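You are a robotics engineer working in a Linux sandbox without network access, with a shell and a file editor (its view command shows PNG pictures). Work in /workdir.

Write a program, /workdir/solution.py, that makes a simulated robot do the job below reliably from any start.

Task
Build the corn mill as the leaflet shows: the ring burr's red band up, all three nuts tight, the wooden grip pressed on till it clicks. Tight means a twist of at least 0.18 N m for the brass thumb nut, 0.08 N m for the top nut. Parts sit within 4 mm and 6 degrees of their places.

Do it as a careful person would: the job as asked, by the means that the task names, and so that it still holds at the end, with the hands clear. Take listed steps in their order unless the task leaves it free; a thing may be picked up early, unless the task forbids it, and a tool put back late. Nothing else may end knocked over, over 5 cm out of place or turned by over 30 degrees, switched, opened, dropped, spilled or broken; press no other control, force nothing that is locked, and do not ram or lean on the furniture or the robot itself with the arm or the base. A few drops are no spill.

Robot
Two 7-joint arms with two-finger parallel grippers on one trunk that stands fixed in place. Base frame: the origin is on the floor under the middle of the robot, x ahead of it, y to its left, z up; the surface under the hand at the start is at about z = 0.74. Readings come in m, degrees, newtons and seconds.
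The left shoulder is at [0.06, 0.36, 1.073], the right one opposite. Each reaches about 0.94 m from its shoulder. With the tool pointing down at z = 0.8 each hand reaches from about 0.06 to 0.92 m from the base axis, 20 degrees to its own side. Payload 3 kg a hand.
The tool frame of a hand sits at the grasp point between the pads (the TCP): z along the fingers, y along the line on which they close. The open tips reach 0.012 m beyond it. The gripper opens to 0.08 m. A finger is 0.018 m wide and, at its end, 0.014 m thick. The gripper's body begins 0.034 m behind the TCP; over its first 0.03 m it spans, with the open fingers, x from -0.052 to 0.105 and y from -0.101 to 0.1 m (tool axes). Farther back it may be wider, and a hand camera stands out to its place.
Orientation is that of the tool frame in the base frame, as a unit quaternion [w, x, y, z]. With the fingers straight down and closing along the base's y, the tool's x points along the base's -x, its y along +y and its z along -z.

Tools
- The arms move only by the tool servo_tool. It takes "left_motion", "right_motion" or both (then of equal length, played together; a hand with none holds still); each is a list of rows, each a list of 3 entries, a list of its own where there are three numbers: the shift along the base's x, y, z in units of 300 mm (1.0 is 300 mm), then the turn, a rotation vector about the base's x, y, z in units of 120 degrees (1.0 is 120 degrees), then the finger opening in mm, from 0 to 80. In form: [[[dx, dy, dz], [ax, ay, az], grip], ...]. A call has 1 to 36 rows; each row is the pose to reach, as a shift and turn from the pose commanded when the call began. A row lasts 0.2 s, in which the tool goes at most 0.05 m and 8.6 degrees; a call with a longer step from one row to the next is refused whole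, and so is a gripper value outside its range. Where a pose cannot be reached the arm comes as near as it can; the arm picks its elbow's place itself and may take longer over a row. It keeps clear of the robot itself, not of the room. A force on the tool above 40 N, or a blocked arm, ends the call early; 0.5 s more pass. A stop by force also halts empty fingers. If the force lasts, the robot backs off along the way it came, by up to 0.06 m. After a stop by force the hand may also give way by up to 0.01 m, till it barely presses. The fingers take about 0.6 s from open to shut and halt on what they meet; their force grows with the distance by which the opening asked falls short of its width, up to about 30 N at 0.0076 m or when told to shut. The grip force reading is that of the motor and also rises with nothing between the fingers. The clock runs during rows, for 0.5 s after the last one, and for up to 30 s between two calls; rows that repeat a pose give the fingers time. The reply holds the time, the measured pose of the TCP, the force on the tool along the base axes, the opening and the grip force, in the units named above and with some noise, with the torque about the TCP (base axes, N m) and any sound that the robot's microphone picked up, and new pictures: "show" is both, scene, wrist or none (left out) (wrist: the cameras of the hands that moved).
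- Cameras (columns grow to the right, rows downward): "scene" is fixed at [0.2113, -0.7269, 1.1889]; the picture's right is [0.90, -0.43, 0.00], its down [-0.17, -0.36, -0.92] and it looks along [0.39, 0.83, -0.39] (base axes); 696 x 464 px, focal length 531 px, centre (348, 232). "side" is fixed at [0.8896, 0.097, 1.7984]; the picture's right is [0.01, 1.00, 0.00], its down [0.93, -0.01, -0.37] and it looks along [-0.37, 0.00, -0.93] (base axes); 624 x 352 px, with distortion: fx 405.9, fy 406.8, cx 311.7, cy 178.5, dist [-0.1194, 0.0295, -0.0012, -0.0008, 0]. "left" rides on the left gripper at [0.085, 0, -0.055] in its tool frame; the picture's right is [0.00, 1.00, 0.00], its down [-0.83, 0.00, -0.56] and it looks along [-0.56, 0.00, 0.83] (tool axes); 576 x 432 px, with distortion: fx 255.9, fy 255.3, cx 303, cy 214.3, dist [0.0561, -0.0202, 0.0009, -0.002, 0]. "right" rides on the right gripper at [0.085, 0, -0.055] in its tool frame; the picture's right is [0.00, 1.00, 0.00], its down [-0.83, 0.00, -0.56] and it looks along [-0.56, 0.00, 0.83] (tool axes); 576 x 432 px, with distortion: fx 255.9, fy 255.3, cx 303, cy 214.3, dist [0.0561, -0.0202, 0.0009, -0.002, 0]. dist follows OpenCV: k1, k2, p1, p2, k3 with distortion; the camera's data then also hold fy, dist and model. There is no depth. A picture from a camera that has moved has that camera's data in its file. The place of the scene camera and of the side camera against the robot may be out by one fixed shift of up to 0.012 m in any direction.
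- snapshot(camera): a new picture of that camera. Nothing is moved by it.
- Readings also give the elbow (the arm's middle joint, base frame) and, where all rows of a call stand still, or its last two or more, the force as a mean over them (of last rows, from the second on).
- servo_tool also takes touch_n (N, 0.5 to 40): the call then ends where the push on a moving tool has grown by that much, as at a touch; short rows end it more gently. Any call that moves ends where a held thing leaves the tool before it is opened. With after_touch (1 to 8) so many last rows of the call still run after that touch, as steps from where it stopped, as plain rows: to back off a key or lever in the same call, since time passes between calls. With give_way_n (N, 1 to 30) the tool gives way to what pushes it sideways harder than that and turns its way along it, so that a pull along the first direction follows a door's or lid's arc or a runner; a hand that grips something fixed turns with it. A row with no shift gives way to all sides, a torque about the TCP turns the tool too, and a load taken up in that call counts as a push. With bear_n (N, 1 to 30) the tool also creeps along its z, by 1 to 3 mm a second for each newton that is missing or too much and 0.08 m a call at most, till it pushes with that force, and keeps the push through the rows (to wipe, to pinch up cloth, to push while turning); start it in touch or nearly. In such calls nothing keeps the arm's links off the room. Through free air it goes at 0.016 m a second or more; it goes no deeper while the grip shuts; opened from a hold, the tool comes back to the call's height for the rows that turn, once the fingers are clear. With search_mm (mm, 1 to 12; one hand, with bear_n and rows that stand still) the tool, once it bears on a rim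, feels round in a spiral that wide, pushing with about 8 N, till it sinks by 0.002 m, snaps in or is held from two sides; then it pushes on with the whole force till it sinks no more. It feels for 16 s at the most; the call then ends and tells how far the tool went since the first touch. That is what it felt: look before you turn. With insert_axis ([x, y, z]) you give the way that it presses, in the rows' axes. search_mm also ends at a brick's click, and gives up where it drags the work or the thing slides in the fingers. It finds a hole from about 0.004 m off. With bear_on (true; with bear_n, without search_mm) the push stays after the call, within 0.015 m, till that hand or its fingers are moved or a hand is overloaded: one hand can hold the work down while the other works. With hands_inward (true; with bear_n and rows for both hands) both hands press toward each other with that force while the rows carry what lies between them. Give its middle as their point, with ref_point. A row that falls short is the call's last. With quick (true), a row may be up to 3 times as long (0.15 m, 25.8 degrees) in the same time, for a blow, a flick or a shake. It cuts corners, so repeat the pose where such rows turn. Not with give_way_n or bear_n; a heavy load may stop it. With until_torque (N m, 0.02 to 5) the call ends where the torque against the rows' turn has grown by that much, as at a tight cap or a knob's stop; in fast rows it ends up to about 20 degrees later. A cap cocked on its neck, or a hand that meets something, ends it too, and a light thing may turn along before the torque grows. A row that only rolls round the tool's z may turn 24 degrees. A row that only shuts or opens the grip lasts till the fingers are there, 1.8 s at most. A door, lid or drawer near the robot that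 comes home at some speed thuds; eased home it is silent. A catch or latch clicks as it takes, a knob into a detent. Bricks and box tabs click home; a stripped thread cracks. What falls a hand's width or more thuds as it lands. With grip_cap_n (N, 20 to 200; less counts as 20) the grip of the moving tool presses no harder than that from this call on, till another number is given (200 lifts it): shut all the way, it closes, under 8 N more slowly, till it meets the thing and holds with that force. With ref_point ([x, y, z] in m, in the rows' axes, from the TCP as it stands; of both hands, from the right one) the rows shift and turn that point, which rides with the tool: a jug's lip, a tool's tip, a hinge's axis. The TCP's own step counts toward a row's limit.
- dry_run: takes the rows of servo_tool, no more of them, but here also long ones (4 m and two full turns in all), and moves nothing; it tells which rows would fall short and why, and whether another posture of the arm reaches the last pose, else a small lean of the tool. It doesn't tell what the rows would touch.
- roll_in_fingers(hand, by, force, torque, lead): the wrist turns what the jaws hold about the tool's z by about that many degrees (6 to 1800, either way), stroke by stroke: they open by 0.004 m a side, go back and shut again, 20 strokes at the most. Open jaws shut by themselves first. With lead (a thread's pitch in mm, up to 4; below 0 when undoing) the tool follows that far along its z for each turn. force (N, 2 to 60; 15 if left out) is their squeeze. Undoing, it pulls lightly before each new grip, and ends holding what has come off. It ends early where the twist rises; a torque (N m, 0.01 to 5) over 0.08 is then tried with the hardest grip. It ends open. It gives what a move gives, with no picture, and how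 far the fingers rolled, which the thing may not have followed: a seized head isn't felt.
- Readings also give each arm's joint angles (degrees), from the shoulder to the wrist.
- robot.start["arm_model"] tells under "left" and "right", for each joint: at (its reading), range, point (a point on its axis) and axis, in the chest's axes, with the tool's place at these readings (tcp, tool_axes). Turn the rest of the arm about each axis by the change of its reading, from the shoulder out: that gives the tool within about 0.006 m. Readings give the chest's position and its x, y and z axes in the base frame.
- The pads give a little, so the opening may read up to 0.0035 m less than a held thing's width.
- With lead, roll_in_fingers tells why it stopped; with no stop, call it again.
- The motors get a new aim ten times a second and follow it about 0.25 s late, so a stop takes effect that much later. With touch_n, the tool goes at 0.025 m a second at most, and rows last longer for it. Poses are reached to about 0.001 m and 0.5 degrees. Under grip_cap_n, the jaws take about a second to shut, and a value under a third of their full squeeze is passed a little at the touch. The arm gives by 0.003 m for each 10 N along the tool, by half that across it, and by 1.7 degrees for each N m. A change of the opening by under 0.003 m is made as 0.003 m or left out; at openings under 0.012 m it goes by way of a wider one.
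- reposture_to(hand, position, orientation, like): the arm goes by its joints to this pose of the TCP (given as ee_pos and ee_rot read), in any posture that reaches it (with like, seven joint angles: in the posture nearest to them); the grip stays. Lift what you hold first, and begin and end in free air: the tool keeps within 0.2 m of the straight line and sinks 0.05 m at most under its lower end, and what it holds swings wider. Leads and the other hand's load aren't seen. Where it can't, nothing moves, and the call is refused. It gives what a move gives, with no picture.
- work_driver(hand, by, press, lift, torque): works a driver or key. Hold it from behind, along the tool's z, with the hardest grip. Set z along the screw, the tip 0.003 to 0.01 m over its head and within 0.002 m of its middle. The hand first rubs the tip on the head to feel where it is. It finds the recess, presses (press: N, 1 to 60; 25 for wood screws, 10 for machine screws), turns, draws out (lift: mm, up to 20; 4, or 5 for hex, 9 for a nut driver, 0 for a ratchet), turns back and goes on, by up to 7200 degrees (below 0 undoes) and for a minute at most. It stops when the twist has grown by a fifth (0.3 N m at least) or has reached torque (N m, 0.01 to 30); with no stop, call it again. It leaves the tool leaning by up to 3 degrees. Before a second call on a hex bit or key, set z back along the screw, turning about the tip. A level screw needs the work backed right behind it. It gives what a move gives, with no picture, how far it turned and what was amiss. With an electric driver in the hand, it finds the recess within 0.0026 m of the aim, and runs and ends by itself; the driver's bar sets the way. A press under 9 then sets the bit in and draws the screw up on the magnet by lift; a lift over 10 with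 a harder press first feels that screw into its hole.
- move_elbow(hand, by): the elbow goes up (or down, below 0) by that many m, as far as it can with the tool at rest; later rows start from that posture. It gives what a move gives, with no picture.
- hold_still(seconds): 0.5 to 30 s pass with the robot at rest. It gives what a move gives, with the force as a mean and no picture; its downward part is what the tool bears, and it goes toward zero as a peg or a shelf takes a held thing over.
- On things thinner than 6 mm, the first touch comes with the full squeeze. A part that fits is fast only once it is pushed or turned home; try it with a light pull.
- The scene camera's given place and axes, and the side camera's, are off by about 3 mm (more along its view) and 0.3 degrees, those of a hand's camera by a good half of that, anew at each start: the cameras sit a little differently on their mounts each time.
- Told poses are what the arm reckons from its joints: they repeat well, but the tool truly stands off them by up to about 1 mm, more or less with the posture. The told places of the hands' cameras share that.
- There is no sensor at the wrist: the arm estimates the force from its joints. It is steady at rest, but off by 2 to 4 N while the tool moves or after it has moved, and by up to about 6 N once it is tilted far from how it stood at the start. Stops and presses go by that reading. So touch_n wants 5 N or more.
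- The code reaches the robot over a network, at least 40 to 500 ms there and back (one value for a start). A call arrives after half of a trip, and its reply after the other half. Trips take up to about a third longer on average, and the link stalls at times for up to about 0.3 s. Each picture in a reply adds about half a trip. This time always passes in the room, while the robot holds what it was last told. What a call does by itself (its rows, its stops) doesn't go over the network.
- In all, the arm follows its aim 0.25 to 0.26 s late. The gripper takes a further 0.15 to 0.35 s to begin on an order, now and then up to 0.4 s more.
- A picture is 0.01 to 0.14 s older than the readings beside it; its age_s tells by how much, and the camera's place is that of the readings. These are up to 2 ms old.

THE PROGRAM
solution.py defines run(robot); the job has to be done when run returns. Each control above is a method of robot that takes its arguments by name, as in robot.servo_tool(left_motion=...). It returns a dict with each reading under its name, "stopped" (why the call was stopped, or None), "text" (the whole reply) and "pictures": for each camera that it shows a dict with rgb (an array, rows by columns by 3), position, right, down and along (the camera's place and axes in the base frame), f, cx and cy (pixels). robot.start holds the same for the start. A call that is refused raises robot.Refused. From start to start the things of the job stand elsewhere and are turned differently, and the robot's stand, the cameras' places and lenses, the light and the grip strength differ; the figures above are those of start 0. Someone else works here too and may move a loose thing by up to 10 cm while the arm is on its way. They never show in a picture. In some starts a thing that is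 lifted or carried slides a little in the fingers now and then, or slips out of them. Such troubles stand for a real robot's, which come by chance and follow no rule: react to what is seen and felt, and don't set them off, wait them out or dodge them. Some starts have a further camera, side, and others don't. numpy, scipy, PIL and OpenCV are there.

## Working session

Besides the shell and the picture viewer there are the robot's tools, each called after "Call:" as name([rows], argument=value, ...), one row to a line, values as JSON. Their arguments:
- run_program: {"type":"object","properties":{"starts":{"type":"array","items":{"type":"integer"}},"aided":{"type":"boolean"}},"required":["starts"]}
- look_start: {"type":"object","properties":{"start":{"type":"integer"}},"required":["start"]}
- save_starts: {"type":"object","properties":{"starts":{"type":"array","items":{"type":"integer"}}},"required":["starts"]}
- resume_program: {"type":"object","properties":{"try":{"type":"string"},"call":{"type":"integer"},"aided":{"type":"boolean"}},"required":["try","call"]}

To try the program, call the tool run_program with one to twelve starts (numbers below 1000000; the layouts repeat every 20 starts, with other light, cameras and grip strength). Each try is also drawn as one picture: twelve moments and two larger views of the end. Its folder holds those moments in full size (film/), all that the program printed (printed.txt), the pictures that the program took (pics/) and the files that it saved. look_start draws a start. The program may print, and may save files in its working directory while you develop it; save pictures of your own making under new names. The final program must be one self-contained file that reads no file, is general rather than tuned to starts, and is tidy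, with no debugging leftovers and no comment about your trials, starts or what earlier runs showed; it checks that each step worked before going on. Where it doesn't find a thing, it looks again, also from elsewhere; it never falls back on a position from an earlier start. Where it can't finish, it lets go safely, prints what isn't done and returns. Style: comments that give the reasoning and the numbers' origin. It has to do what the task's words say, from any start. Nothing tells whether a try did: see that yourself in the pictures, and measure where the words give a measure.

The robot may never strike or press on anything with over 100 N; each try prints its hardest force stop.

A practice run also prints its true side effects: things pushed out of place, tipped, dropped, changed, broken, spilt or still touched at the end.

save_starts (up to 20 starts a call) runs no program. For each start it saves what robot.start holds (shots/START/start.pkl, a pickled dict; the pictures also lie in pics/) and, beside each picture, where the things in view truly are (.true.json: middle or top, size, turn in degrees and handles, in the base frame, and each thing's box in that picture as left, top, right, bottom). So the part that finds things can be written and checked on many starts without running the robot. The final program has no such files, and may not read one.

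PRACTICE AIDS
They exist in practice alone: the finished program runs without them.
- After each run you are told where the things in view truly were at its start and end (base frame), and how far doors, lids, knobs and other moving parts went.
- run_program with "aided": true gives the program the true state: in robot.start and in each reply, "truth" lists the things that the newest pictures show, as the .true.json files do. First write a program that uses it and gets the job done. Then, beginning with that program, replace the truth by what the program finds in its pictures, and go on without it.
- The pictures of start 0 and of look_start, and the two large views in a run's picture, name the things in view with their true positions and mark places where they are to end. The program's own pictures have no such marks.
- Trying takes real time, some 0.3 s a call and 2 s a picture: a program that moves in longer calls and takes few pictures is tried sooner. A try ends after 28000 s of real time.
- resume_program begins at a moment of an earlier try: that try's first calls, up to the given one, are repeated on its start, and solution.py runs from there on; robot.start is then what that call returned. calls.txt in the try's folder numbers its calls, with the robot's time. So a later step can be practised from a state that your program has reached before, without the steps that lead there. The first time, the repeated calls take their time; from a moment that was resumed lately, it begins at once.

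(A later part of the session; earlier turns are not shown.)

```bash
cd /workdir && ls && wc -l src/*.py solution.py && cat dev/build.sh && cat dev/hooks.py && ls dev/resume.txt dev/last.txt 2>&1
```

```text
__pycache__
all_true.txt
dev
notes.txt
pics
proto
runs
shots
solution.py
src
start0
v
   109 src/a_geometry.py
   267 src/b_shapes.py
   266 src/c_arms.py
   271 src/d_planner.py
   254 src/e_fit.py
   309 src/f_eyes.py
   393 src/g_porter.py
   434 src/h_job.py
  2441 solution.py
  4744 total
#!/bin/sh
cd /workdir
cat src/*.py > solution.py
[ "$1" = dev ] && cat dev/hooks.py >> solution.py
python -m py_compile solution.py && wc -l solution.py


# ---------------------------------------------------------------- development hooks (not in the final program)
import io, os, pickle, sys, time, traceback
np.set_printoptions(suppress=True, precision=1, linewidth=220, floatmode='fixed')
NOTE = open('notes.txt', 'w')
_print = print
def note(*a): _print(*a, file=NOTE, flush=True)
def print(*a): _print('#%d' % DEV['n'], *a); note('PRINT', *a)
DEV = dict(n=0, job=None, truth=[], step=0, picture=None)
SHAPE_NAMES = {id(v): k for k, v in list(globals().items()) if isinstance(v, Shape)}
TRUE_NAME = {'drawer': 'meal drawer', 'hopper': 'copper hopper', 'thumb nut': 'brass thumb nut', 'grip': 'wooden grip', 'leaflet': 'mill leaflet'}
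TRUE_OFFSET = {'mill body': shift(0, 22.5), 'meal drawer': shift(0, -33), 'crank': shift(-38), 'mill leaflet': shift(0, -96.5)}

class Saver(pickle.Pickler):
    def persistent_id(self, o):
        if isinstance(o, Shape): return 'shape:' + SHAPE_NAMES[id(o)]
        if isinstance(o, Spy): return 'robot'
        if isinstance(o, type) and o.__name__ in ('Job', 'Arm', 'Thing', 'Hold', 'Eyes', 'Planner', 'Kinematics', 'Seat'): return 'shape:' + o.__name__
        if isinstance(o, dict) and o is DEV['job'].arms[0].readings.get('pictures'): return 'none'
def freeze(job):
    b = io.BytesIO(); Saver(b).dump(job); return b.getvalue()
def thaw(data, robot):
    class Loader(pickle.Unpickler):
        def persistent_load(self, key): return robot if key == 'robot' else None if key == 'none' else globals()[key[6:]]
    return Loader(io.BytesIO(data)).load()
def stack_names():
    return '>'.join(f.name for f in traceback.extract_stack() if f.filename == traceback.extract_stack()[-1].filename and f.name not in (
        'call', 'servo', 'attempt', 'move', 'put', 'run', 'spied', 'record', 'stack_names', 'wrapped', 'logged', 'stay', 'shoot', '<genexpr>', 'step_logged', 'hop'))
def body_frame():
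    mill = DEV['job'].mill
    return np.eye(4) if mill.pose is None else inverse(mill.pose)

class Spy:
    def __init__(self, robot): self.robot, self.start, self.Refused = robot, robot.start, robot.Refused
    def __getattr__(self, control):
        def spied(**a):
            side = a.get('hand') or a.get('camera') or ('left' if 'left_motion' in a else 'right' if 'right_motion' in a else None)
            try: r = getattr(self.robot, control)(**a)
            except self.Refused as e:
                note('REFUSED', control, side, stack_names(), e); raise
            DEV['n'] += 1
            try: record(side, a, {**DEV['job'].arms[0].readings, 'truth': None, 'pictures': None, **r})
            except Exception: note('HOOK', traceback.format_exc())
            return r
        def record(side, a, r):
            if r.get('truth') and r['pictures']: DEV['truth'] = r['truth']
            if control == 'hold_still' and a['seconds'] == 0.5: return r
            B = body_frame(); line = '#%d t%.0f %s %s' % (DEV['n'], r['t'], control[:4], stack_names())
            if side in ('left', 'right'):
                R = Rotation.from_quat(np.roll(r[side + '_ee_rot'], -1)).as_matrix(); Rb = B[:3, :3] @ R
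                line += ' %s p%s yaw %.0f lean %.0f F%s w%.1f' % (side[0], apply(B, np.array(r[side + '_ee_pos'])) / MM, math.degrees(math.atan2(-Rb[0, 1], Rb[1, 1])), math.degrees(math.acos(min(1, -R[2, 2]))),
                        B[:3, :3] @ r[side + '_contact_force'], r[side + '_gripper_width'] / MM)
                if control[:4] in ('repo', 'roll'): line += ' q%s' % np.round(r[side + '_joint angles']).astype(int)
            opts = {k: v for k, v in a.items() if 'motion' not in k and k not in ('hand', 'position', 'orientation', 'like', 'camera', 'insert_axis')}
            extra = [l.replace("the force on the tool changed by as much as was asked; the commanded pose now lies on the row's line, as far along as the tool got", 'TOUCH')
                     for l in r['text'].split('\n') if l and not l.startswith(('t:', 'chest', 'left_', 'right_', 'left joints', 'right joints', 'truth'))]
            note(line, opts or '', extra or '')
            if control == 'snapshot':
                pic = dict(r['pictures'][side]); pic['png'] = cv2.imencode('.png', pic.pop('rgb'))[1]
                with open('log.pkl', 'ab') as f:
                    pickle.dump(dict(n=DEV['n'], where=stack_names(), hand=side, pic=pic, truth=r.get('truth'), job=freeze(DEV['job'])), f)
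            return r
        return spied

def versus(thing, pose=None):
    """belief in the body's frame, and its error against the truth"""
    pose = thing.pose if pose is None else pose
    if pose is None: return '%s ?' % thing.name
    P = body_frame() @ pose if thing is not DEV['job'].mill else pose
    text = '%s%s %s yaw %.1f lean %.1f' % (thing.name, ' LOST' if thing.lost else '', P[:3, 3] / MM, yaw_of(P), lean_of(P))
    ts = [t for t in DEV['truth'] if t['name'] == TRUE_NAME.get(thing.name, thing.name)]
    if ts:
        t = min(ts, key=lambda t: np.linalg.norm(np.array(t['centre']) - pose[:3, 3]))
        T = moved(turn('z', t['yaw']), [*t['centre'][:2], t['foot_top_z'][0]]) @ TRUE_OFFSET.get(t['name'], np.eye(4))
        mid = np.array([0, 0, thing.shape.middle[2]])
        e = body_frame()[:3, :3] @ (apply(pose, mid) - apply(T, mid)) / MM
        text += ' ERR%s%s' % (e, '!!' if np.linalg.norm(e) > 3 else '')
        if thing.symmetry: text += ' dyaw %.1f' % wrap(yaw_of(pose) - t['yaw'], thing.symmetry)
        if t.get('tilt', 0) > 1.5: text += ' truetilt %.0f' % t['tilt']
        if 'nut' in thing.name or thing.name in ('spindle', 'crank'): text += ' trueyaw %.1f' % t['yaw']
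    return text
def watch(name):
    inner = getattr(Eyes, name)
    def wrapped(self, thing, *a, **k):
        t0 = time.process_time(); DEV['supports'] = outer = DEV.get('supports', []); DEV['supports'] = mine = []
        try:
            r = inner(self, thing, *a, **k); return r
        finally:
            DEV['supports'] = outer + mine if len(traceback.extract_stack()) and stack_names().endswith(('measure_mill', 'review')) else []
            if not stack_names().endswith('measure_mill'):
                r = locals().get('r')
                note('     ', name, versus(thing, r.pose if isinstance(r, Fit) else None), 'sup', ' '.join(mine[-4:]), '(%.1fs)' % (time.process_time() - t0))
    setattr(Eyes, name, wrapped)
for _n in ('confirm', 'measure_mill', 'measure_pin', 'measure_load', 'measure_rise', 'measure_crank'): watch(_n)
_fit = fit
def fit(*a, **k):
    r = _fit(*a, **k); DEV.setdefault('supports', []).append('%.2f/%d' % (r.support, r.points)); return r
_search = Eyes.search
def search(self, wanted, pictures):
    t0 = time.process_time(); _search(self, wanted, pictures)
    for t in wanted: note('      search', versus(t))
    note('      search took %.0fs' % (time.process_time() - t0))
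Eyes.search = search
_surround = Porter.surround
def logged(self, part, plan):
    note('  PLAN', part.name, plan.pick.arm.side, 'hold', ([*part.holds, *part.slides, plan.hold]).index(plan.hold), 'cost %.1f' % plan.cost)
    _surround(self, part, plan)
Porter.surround = logged

_examine = Eyes.examine
def examine(self, thing, place, pictures):
    t0 = time.process_time(); DEV['supports'] = []; _examine(self, thing, place, pictures)
    note('      examine', place / MM, versus(thing), 'fell', thing.fell, DEV['supports'], '(%.0fs)' % (time.process_time() - t0))
Eyes.examine = examine

def run(robot):
    robot = Spy(robot); first = 0
    if robot.start['t'] > 1:
        spec = open('/workdir/dev/resume.txt').read().split()
        state = pickle.load(open('/workdir/runs/%s/state_%s.pkl' % tuple(spec[:2]), 'rb'))
        job = thaw(state['job'], robot); first = state['step']; DEV['n'] = int(spec[1]); last = int(spec[2]) if len(spec) > 2 else 99
        job.arms[0].readings.update(robot.start)
    else:
        job = Job(robot); last = int(open('/workdir/dev/last.txt').read()) if os.path.exists('/workdir/dev/last.txt') else 99
        with open('log.pkl', 'ab') as f: pickle.dump(dict(n=0, where='start', start={k: v for k, v in robot.start.items()}), f)
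    DEV['job'] = job; DEV['truth'] = robot.start.get('truth', [])
    steps = list(job.steps())
    for number, (name, step) in list(enumerate(steps))[first:last + 1]:
        note('==== STEP %d %s at call %d cpu %.0f' % (number, name, DEV['n'], time.process_time()))
        pickle.dump(dict(job=freeze(job), step=number), open('state_%d.pkl' % DEV['n'], 'wb'))
        if trouble := job.attempt(step):
            print(f"Stopped, as {trouble}. Not done: {', '.join(name for name, _ in steps[number:])}.")
            break
    else:
        print("The mill is built.")
    job.clear_hands()
    note('==== END cpu %.0f' % time.process_time())
ls: cannot access 'dev/last.txt': No such file or directory
dev/resume.txt
```

```bash
cd /workdir && cat src/h_job.py
```

```text
# ---------------------------------------------------------------- the job

def hold(width, z, x=0, y=0, yaw=0, tilt=0, cost=0.0, spare=0.0):
    return Hold(width, shift(x, y, z) @ hand_down(yaw, tilt), cost, spare)


def small_part(name, shape, tint, width, z):
    """A small round part. Right beside the mill, the leaflet or the arms' columns, the hand has to lean to take it."""
    holds = [hold(width, z, tilt=tilt, cost=cost) for tilt, cost in ((0, 0), (20, 2.5), (-20, 4), (35, 4.5), (10, 5))]
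    return Thing(name, shape, tint, 0, holds, waists=[(width, 0, z - 5)])


def presses(top, xs=(0,), y=0, yaws=(90,)):
    """The shut finger tips aim 2.5 mm under a part's top, which presses with 5 to 10 N: enough to slide it."""
    return [hold(0, top - 2.5 + reach, x, y, yaw, tilt, cost=abs(x) / 25 + abs(tilt) / 10)
            for x in xs for yaw in yaws for tilt, reach in ((0, 12), (-20, 14.3), (30, 14.9))]


@dataclass
class Seat:
    """Where a part goes: down along the axis of a pin. Heights are in mm, in the pin's axes."""
    pin: Thing
    entry: float  # where the part first meets the pin
    height: float  # where it comes to rest
    short: float = 0  # the hand would hit the mill on the last mm, so the part is let go this much higher
    slack: float = 3  # how far off its seat it may seem


class Job(Porter):
    """The steps of the leaflet."""

    def __init__(self, robot):
        self.leaflet, self.wall = Thing("leaflet", LEAFLET, symmetry=360), Thing("wall", WALL)
        body = Thing("mill body", BODY, (0.34, -0.28), 360)
        self.posts = [Thing("post", POST, base=body, offset=shift(x, 0, 85)) for x in (-POST_X, POST_X)]
        # The drawer is held near its front, with the palm leaning away from the body.
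        self.drawer = Thing("drawer", DRAWER, (0.27, -0.42), 360, [
            hold(55.4, 22, y=y, yaw=yaw, tilt=tilt, cost=(y - 25 + abs(abs(tilt) - 15)) / 20)
            for y in (25, 40) for yaw, tilt in ((90, -15), (-90, 15), (-90, 25), (90, -10))],
            presses(36, y=-3, yaws=(0, 180)))
        # The thin spindle can cling to a pad and lean with it by some 10 mm, so the fingers open wide for it.
        self.block = Thing("peg block", PEG_BLOCK, (0.24, -0.35), 90, slides=[hold(7.8, 121, spare=30)])  # its handle
        self.block_home = None
        # The spindle's hexagon stands square to its block, so its turn is known but for 30 degrees.
        self.spindle = Thing("spindle", SPINDLE, (0.03, -0.04), 30, [hold(7.8, 115, spare=30)],
                             waists=[(7.8, 0, z) for z in (75, 55, 95, 115, 38)], base=self.block, offset=IN_STAND)
        # Burrs and hopper go far down the spindle. With the hand tilted, that passes between the palm and the camera.
        self.cone = Thing("cone burr", CONE, (0.01, -0.02), 0, [hold(22.1, 30, tilt=t) for t in (48, 45, 42, 0)],
                          waists=[(22.1, 0, 26)])
        self.ring = Thing("ring burr", RING, (0.03, -0.04), 0, [hold(53.5, 28, tilt=t) for t in (45, 42, 0)],
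                          waists=[(53.5, 0, 18), (53.5, 0, 10)])
        self.hopper = Thing("hopper", HOPPER, (0.52, -0.45), 0,
                            [hold(3.6, 53, y=y, tilt=tilt) for y in (47.2, -47.2) for tilt in (40, 0)],
                            waists=[(3.6, 47.2, 53), (3.6, -47.2, 53), (63, 0, 2)])
        self.bridge = Thing("bridge", BRIDGE, (-0.22, -0.21), 180,
                            [hold(21.8, 14, x, cost=abs(x) / 8) for x in (0, 32, -32)], presses(12, (20, -20, 45, -45)))
        self.thumb_nuts = [small_part("thumb nut", THUMB_NUT, (0.28, -0.97), 24.7, 17) for _ in self.posts]
        self.spacer = small_part("spacer", SPACER, (0.04, -0.09), 18.2, 17)
        self.crank = Thing("crank", CRANK, (0.86, -0.13), 360, [hold(15.3, 13.5, x=32, yaw=yaw) for yaw in (0, 180)],
                           presses(10, (32,), yaws=(90, -90)))
        self.peg = Thing("crank's peg", PEG, base=self.crank, offset=shift(CRANK_ARM))
        self.top_nut = small_part("top nut", TOP_NUT, (0.04, -0.05), 25, 19)
        self.grip = small_part("grip", GRIP, (0.26, -0.39), 26.8, 30)
        # The large and striking things are sought first.
        super().__init__(robot, [self.leaflet, self.wall, body, *self.posts, self.drawer, self.block, self.spindle,
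                                 self.hopper, self.bridge, self.crank, *self.thumb_nuts, self.grip, self.ring,
                                 self.cone, self.spacer, self.top_nut], body)

    def steps(self):
        body, spindle, stack = self.mill, self.spindle, self.stack
        yield "find the parts", self.find_all
        yield "put the drawer in", self.insert_drawer
        yield "push the drawer home", self.push_drawer
        yield "put the peg block back", self.return_block
        yield "fit the spindle", partial(stack, spindle, Seat(body, 65, 50, slack=5))
        # Seen from straight above, the small cone's height shows only roughly.
        yield "fit the cone burr", partial(stack, self.cone, Seat(spindle, 143, 18, short=12, slack=12))
        yield "fit the ring burr", partial(stack, self.ring, Seat(body, 193, 67, short=9))
        yield "fit the hopper", partial(stack, self.hopper, Seat(body, 193, 87))
        yield "fit the bridge", partial(stack, self.bridge, Seat(body, 161, 138, short=11), Seat(spindle, 143, 116))
        for nut, post in zip(self.thumb_nuts, self.posts):
            yield "put a thumb nut on", partial(stack, nut, Seat(post, 76, 71, slack=4))
            yield "tighten that thumb nut", partial(self.tighten_thumb_nut, nut)
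        yield "fit the spacer", partial(stack, self.spacer, Seat(spindle, 143, 100))
        yield "fit the crank", partial(stack, self.crank, Seat(spindle, 143, 120))
        yield "put the top nut on", partial(stack, self.top_nut, Seat(spindle, 143, 136.5, slack=4))
        yield "tighten the top nut", self.tighten_top_nut
        yield "point the crank along the bridge", self.point_crank
        yield "put the grip on", partial(stack, self.grip, Seat(self.peg, 21.3, 13, slack=4))
        yield "press the grip home", self.press_grip

    def find_all(self):
        if self.wall.lost:
            self.survey(self.leaflet, self.wall)
        for thing in self.missing():
            self.find(thing)
        self.block_home = self.block.pose

    def return_block(self):
        """If the block had to make way for the drawer, it goes back while the spindle still gives a hold."""
        for _ in range(3):
            self.find(self.block)
            if not self.slid[self.block] or gap(self.block.pose, self.block_home) < 25 * MM:
                return
            if plan := self.plan_slide(self.block, [self.block_home[:2, 3]]):
                self.clear(plan.pick.blockers, plan.pick.sweep, [self.block])
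                self.slide(self.block, plan)
        raise Trouble("the peg block isn't back in its place")

    # -------- the drawer

    def drawer_at(self, y, z=14.0):
        """A pose of the drawer before or in the body. Home is at y = -58; its runners are at z = 14."""
        return self.mill.pose @ shift(0, y, z)

    def check_drawer(self, picture, y):
        """Measures the drawer, which should be in as far as y. Tells by how many mm it isn't."""
        self.eyes.measure_mill(self.mill, picture)
        self.drawer.pose = self.drawer_at(y + 4)
        found = self.eyes.measure_rise(self.drawer, picture, self.mill.pose[:3, 1] * (-140 - y) * MM)
        if found.support < FOUND:
            raise Trouble("the drawer doesn't show in its opening")
        self.drawer.pose = found.pose
        return y - self.drawer.offset[1, 3] / MM

    def insert_drawer(self):
        """Held by its sides, the drawer goes in by 40 mm before the palm nears the body; there it lies safely."""
        drawer = self.drawer
        arm, _ = self.fetch(drawer, [self.drawer_at(-172, 70), self.drawer_at(-172), self.drawer_at(-108)], [np.eye(4)])
        picture = self.eyes.look(arm)
        self.eyes.measure_mill(self.mill, picture)
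        self.eyes.review(picture, self.mill)
        for z in (15.3, 14, 16.5):  # the opening is 2.7 mm higher than the drawer
            arm.put(self.drawer_at(-164, 24), 5, touch_n=TOUCH)
            self.aim(arm, self.mill)
            arm.sink(self.drawer_at(-164, z))
            arm.advance(self.drawer_at(-115, z) @ inverse(drawer.offset))
            if gap(drawer.pose, self.drawer_at(-115, z)) < 8 * MM:
                break
            arm.put(self.drawer_at(-164, z), 5)
        else:
            raise Trouble("the drawer doesn't go into its opening")
        arm.let_go(self.mill)
        drawer.pose = self.drawer_at(-115)
        arm.move(raised(arm.pose, 45), 15)

    def push_drawer(self):
        """The fingers push the front on both sides of the knob; they touch it with the tool 24 mm before the drawer."""
        start = self.drawer.offset[1, 3] / MM - 40
        stations = [(start, 90), (start, 38), (-80, 38)]
        hands = [hand_down(yaw, tilt) for yaw, tilt in ((90, -15), (-90, 15), (-90, 25), (90, -10))]
        options = self.planner.options(self.arms, [[self.drawer_at(*at) @ hand for at in stations] for hand in hands],
                                       30, ignore=[self.drawer])
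        if not options:
            raise Trouble("no hand gets at the drawer's front")
        arm, hand = options[0].arm, hands[options[0].number]
        self.planner.start(options[0])
        arm.set_grip(30)
        self.eyes.measure_mill(self.mill, self.eyes.look(arm))
        if arm.advance(self.drawer_at(start, 38) @ hand) > 3:
            arm.move(self.drawer_at(start, 90) @ hand)
            self.check_drawer(self.eyes.look(arm), -115)
            raise Trouble("the hand met something before the drawer")
        if arm.advance(self.drawer_at(-88, 38) @ hand) < 3:  # the last mm go slowly, so that it comes home gently
            arm.move(self.drawer_at(-79, 38) @ hand, 1.5, touch_n=TOUCH)
        arm.move(moved(arm.pose, -15 * MM * self.mill.pose[:3, 1]))
        arm.move(self.drawer_at(-110, 90) @ hand)
        self.drawer.pose = self.drawer_at(-58)
        if self.check_drawer(self.eyes.look(arm), -58) > 2.5:
            raise Trouble("the drawer isn't home")

    # -------- parts that go onto a pin

    def aim(self, arm, pin):
        """Measures the mill, the held part and the pin in one picture, so that the camera's errors cancel."""
        picture = self.eyes.look(arm)
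        self.eyes.measure_mill(self.mill, picture)
        self.eyes.measure_load(arm.held, picture)
        if pin is self.peg:
            self.eyes.measure_crank(self.crank, picture)
        elif pin is not self.mill and not self.eyes.measure_pin(pin, picture):
            # The part hides the pin's top. For a look, the hand steps aside with a bar, and back with a round part.
            hand, side = hand_shape(round(arm.opening)), arm.pose[:3, 1]
            steps = [side, -side] if arm.held.symmetry else [np.cross(side, UP)]
            arm.move(max((moved(arm.pose, 25 * MM * step) for step in steps),
                         key=lambda tool: self.planner.room(hand, tool)), touch_n=TOUCH)
            self.eyes.measure_pin(pin, self.eyes.look(arm))

    def turn_in_crank(self, arm, seat):
        """The crank's hexagon has some 15 degrees of play each way, so few tries meet the spindle's."""
        for yaw in (0, 30, 15, -15):
            axis = moved(seat.pin.pose, np.r_[(self.crank.pose - seat.pin.pose @ shift(z=131))[:2, 3], 0])
            arm.put(axis @ shift(z=132) @ turn("z", yaw), 5)
            if arm.sink(axis @ shift(z=seat.height - 1) @ turn("z", yaw)):
                arm.put(spun(self.crank.pose, -yaw, self.crank.pose[:3, 3]), 5)
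                return True
            arm.move(raised(arm.pose, 2))
        return False

    def thread(self, arm, seats, twist):
        """Takes the held part from above a pin down to its seat."""
        part = arm.held
        self.aim(arm, seats[0].pin)
        for seat in seats:
            def at(height, seat=seat):
                return seat.pin.pose @ shift(z=height) @ twist

            if arm.put(at(seat.entry + 4), 5, touch_n=TOUCH + 2):
                raise Trouble(f"the {part.name} met something over the mill")
            arm.put(between(part.pose, at(seat.entry + 4), 0.5))  # the joints stick a little, and then overshoot
            if part is self.crank:
                done = arm.lower(at(132)) and self.turn_in_crank(arm, seat)
            else:
                done = arm.lower(at(seat.height + (seat.short or -1)))
            if not done:
                raise Trouble(f"the {part.name} doesn't go down")

    def check_seat(self, arm, part, seat):
        """Sees that a part sits where it should: from where the hand is, and in doubt from other sides."""
        fits = []
        for count in range(3):
            picture = self.view(part.pose[:3, 3], 0.2, (10, -10)) if count else self.eyes.look(arm)
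            if picture:
                self.eyes.measure_mill(self.mill, picture)
                self.eyes.measure_pin(self.spindle, picture)
                fits.append(self.eyes.measure_rise(part, picture, UP * (seat.entry - seat.height) * MM))
                if fits[-1].support > SEATED and fits[-1].pose[2, 3] - part.pose[2, 3] < seat.slack * MM:
                    return
        found = max(fits, key=support_of)
        if found.support < FOUND:
            part.lose()
            raise Trouble(f"the {part.name} doesn't show on the mill")
        part.pose = found.pose
        raise Trouble(f"the {part.name} hangs over its seat")

    @staticmethod
    def retreat(arm):
        arm.move(raised(arm.pose, max(45, (FINGERS_ABOVE_MILL - arm.pose[2, 3]) / MM)), 15)

    def stack(self, part, seat, *before):
        """Fits a part onto a pin; `before` is another pin that it has to pass first."""
        seats = [*before, seat]
        way = [each.pin.pose @ shift(z=z) for each in seats for z in (each.entry + 4, each.height + each.short)]
        arm, twist = self.fetch(part, [raised(way[0], 21), *way], part.turns)
        with suppress(Slip):  # what slips out over its pin may well land on its seat
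            self.thread(arm, seats, twist)
        arm.held = None
        arm.set_grip(arm.release)
        part.ride_on(seat.pin)
        part.offset = shift(z=seat.height)
        if part is self.bridge:
            part.offset = part.offset @ twist
        if part is self.crank:
            part.offset = part.offset @ turn("y", 4)  # it droops till its end lies on the thumb nut
        self.retreat(arm)
        self.check_seat(arm, part, seat)

    # -------- nuts and grip

    def reach(self, part, sweep=0):
        """Takes upright open fingers round a part on the mill, with room to roll clockwise by so many degrees."""
        plan = cheapest(self.picks(part, part.holds[0], self.arms,
                                   lambda tool: [tool @ turn("z", roll) for roll in range(30, sweep + 1, 30)]))
        if plan is None:
            raise Trouble(f"no hand gets at the {part.name} on the mill")
        self.surround(part, plan)
        return plan.pick.arm, plan.hold

    def centre_on(self, arm, nut, hold):
        """Sees how far down a nut is, and centres the open fingers on it. Gives its height on its pin in mm."""
        picture = self.eyes.look(arm)
        self.eyes.measure_mill(self.mill, picture)
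        found = self.eyes.measure_rise(nut, picture, -UP * 4 * MM)
        if found.support < FOUND:
            raise Trouble(f"the {nut.name} doesn't show between the fingers")
        nut.offset = shift(z=(inverse(nut.base.pose) @ found.pose)[2, 3] / MM)
        arm.move(moved(hand_down(yaw_of(arm.pose) + 180), found.pose[:3, 3] + UP * hold.tool[2, 3]))
        return nut.offset[2, 3] / MM

    def tighten_thumb_nut(self, nut):
        """Six turns of 1 mm take it down to the bridge. The wrist's twist is a rough reading, hence 0.25 N m."""
        arm, hold = self.reach(nut, 150)
        for _ in range(7):
            text = arm.call("roll_in_fingers", hand=arm.side, by=720, force=30, lead=1.0, torque=0.25)["text"]
            arm.set_grip(hold.opening)
            slips_at = re.search(r"slip, at about ([\d.]+)", text)
            firm = "rose to the torque" in text or slips_at and float(slips_at[1]) > 0.2
            if self.centre_on(arm, nut, hold) < 67.5 and firm:
                nut.offset = shift(z=65)
                self.retreat(arm)
                return
        raise Trouble("the thumb nut doesn't get tight")

    @staticmethod
    def stroke(arm, degrees, press=0.0):
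        """Shuts, turns the top nut clockwise and opens again, pressing it down by so many mm of the arm's give."""
        arm.set_grip(0)
        arm.nudge(-UP * press)
        arm.roll(degrees, sink=bool(press) * degrees / 360)
        arm.nudge(UP * press)
        arm.set_grip(36)
        arm.roll(-degrees)

    def hard_stroke(self, arm):
        """A stroke of 50 degrees with 25 N down and 16 N toward the mill's front, where its base is longest.

        The fingers close along the sideways push, as they couldn't hold both by friction, and lean with it. Either
        force brakes the spindle by about 0.003 N m a newton. Tells that brake's twist.
        """
        front = -self.mill.pose[:3, 1]
        lead = (yaw_of(arm.pose) - yaw_of(self.mill.pose) - 25) % 180
        arm.roll(lead)
        arm.servo([(np.zeros(3), 3 * np.cross(UP, front))])
        free = arm.force
        arm.set_grip(0)
        arm.press(-25 * UP, free)
        arm.press(-25 * UP + 16 * front, free)
        with suppress(Trouble):  # a stop by force only leaves the brake weak
            arm.roll(50, 6, sink=1.7)  # the pads creep down the nut meanwhile
        brake = 0.003 * (arm.force - free) @ (UP - front)
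        arm.press(-15 * UP, free)
        arm.press(np.zeros(3), free)
        arm.set_grip(36)
        arm.roll(-lead - 50)
        return brake

    def crank_bearing(self, arm):
        """Degrees from the mill's x to the crank. The nut hides it when it points away, so the hand rolls to see."""
        for roll in (0, 120, 240):
            arm.roll(roll)
            shows = self.eyes.measure_crank(self.crank, self.eyes.look(arm))
            arm.roll(-roll)
            if shows:
                return yaw_of(inverse(self.mill.pose) @ self.crank.pose)
        raise Trouble("the crank doesn't show on the spindle")

    def tighten_top_nut(self):
        """The spindle turns freely, and the crank's hexagon slips under 0.08 N m; but pressed, the spindle is braked
        in its bearings. The nut is as tight as that brake is strong once it takes the crank along."""
        nut = self.top_nut
        arm, hold = self.reach(nut, 240)
        height, bearing = self.centre_on(arm, nut, hold), self.crank_bearing(arm)
        for _ in range(12):  # six turns of 1 mm take it down to the crank, at 130 mm
            for _ in range(3 if height > 133.5 else 1):
                self.stroke(arm, 240, 3.5)
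            height, before, bearing = self.centre_on(arm, nut, hold), bearing, self.crank_bearing(arm)
            if abs(wrap(bearing - before)) > 30 and height < 133.5:
                break
        proofs = 0
        for _ in range(8):  # the brake's strength wavers, and the nut keeps the best of it
            brake = self.hard_stroke(arm)
            height, before, bearing = self.centre_on(arm, nut, hold), bearing, self.crank_bearing(arm)
            proofs += brake > 0.1 and wrap(before - bearing) > 15 and height < 133.5
            if proofs == 3:
                nut.offset = shift(z=130)
                return self.retreat(arm)
        raise Trouble("the top nut doesn't get tight")

    def point_crank(self):
        """Turned on by its nut, the crank goes back over the thumb nut, which bears it when the grip is pressed on."""
        arm, hold = self.reach(self.top_nut, 240)
        for _ in range(10):
            self.centre_on(arm, self.top_nut, hold)
            bearing = self.crank_bearing(arm)
            if abs(bearing) < 4:
                self.top_nut.offset = shift(z=130)
                return self.retreat(arm)
            left = bearing % 360
            self.stroke(arm, min(240, left - 15 if left > 40 else left))
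        raise Trouble("the crank doesn't stop over the thumb nut")

    def press_grip(self):
        """It snaps on at 15 to 18 N; at 30 N the fingers would slide on it."""
        arm, hold = self.reach(self.grip)
        free, arm.clicked = arm.push, False
        arm.set_grip(0)
        for force in (22, 28):
            arm.stay(15, bear_n=force)
            if arm.clicked:
                break
        arm.unload(free)
        arm.set_grip(hold.release)
        self.retreat(arm)
        if not arm.clicked:
            raise Trouble("the grip didn't click")
        self.grip.offset = shift(z=10)
        self.check_seat(arm, self.grip, Seat(self.peg, 21.3, 10))

    # -------- the whole

    def attempt(self, step):
        """Does a step, and after trouble tries it again. Gives the last trouble if it stays undone."""
        trouble = None
        self.tries.clear()
        for _ in range(8):
            try:
                if trouble:
                    self.recover()
                    for thing in self.things:  # no way is safe till these are found
                        if thing.pose is not None and (thing is self.mill or thing.fell):
                            self.find(thing)
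                step()
                return None
            except Trouble as newest:
                trouble = newest
                print(f"Trouble: {trouble}.")
        return trouble

    def clear_hands(self):
        """Whatever went before, the hands let go and leave. A part that finds no place is lowered till it rests."""
        for _ in range(3):
            with suppress(Trouble):
                self.recover()
        for arm in self.arms:
            with suppress(Trouble):
                if arm.held:
                    arm.sink(raised(arm.held.pose, -arm.held.shape.height(arm.held.pose) / MM))
                    arm.let_go()
                    self.retreat(arm)
                self.planner.park(arm)


def run(robot):
    job = Job(robot)
    steps = list(job.steps())
    for number, (name, step) in enumerate(steps):
        if trouble := job.attempt(step):
            print(f"Stopped, as {trouble}. Not done: {', '.join(name for name, _ in steps[number:])}.")
            break
    else:
        print("The mill is built.")
    job.clear_hands()
```

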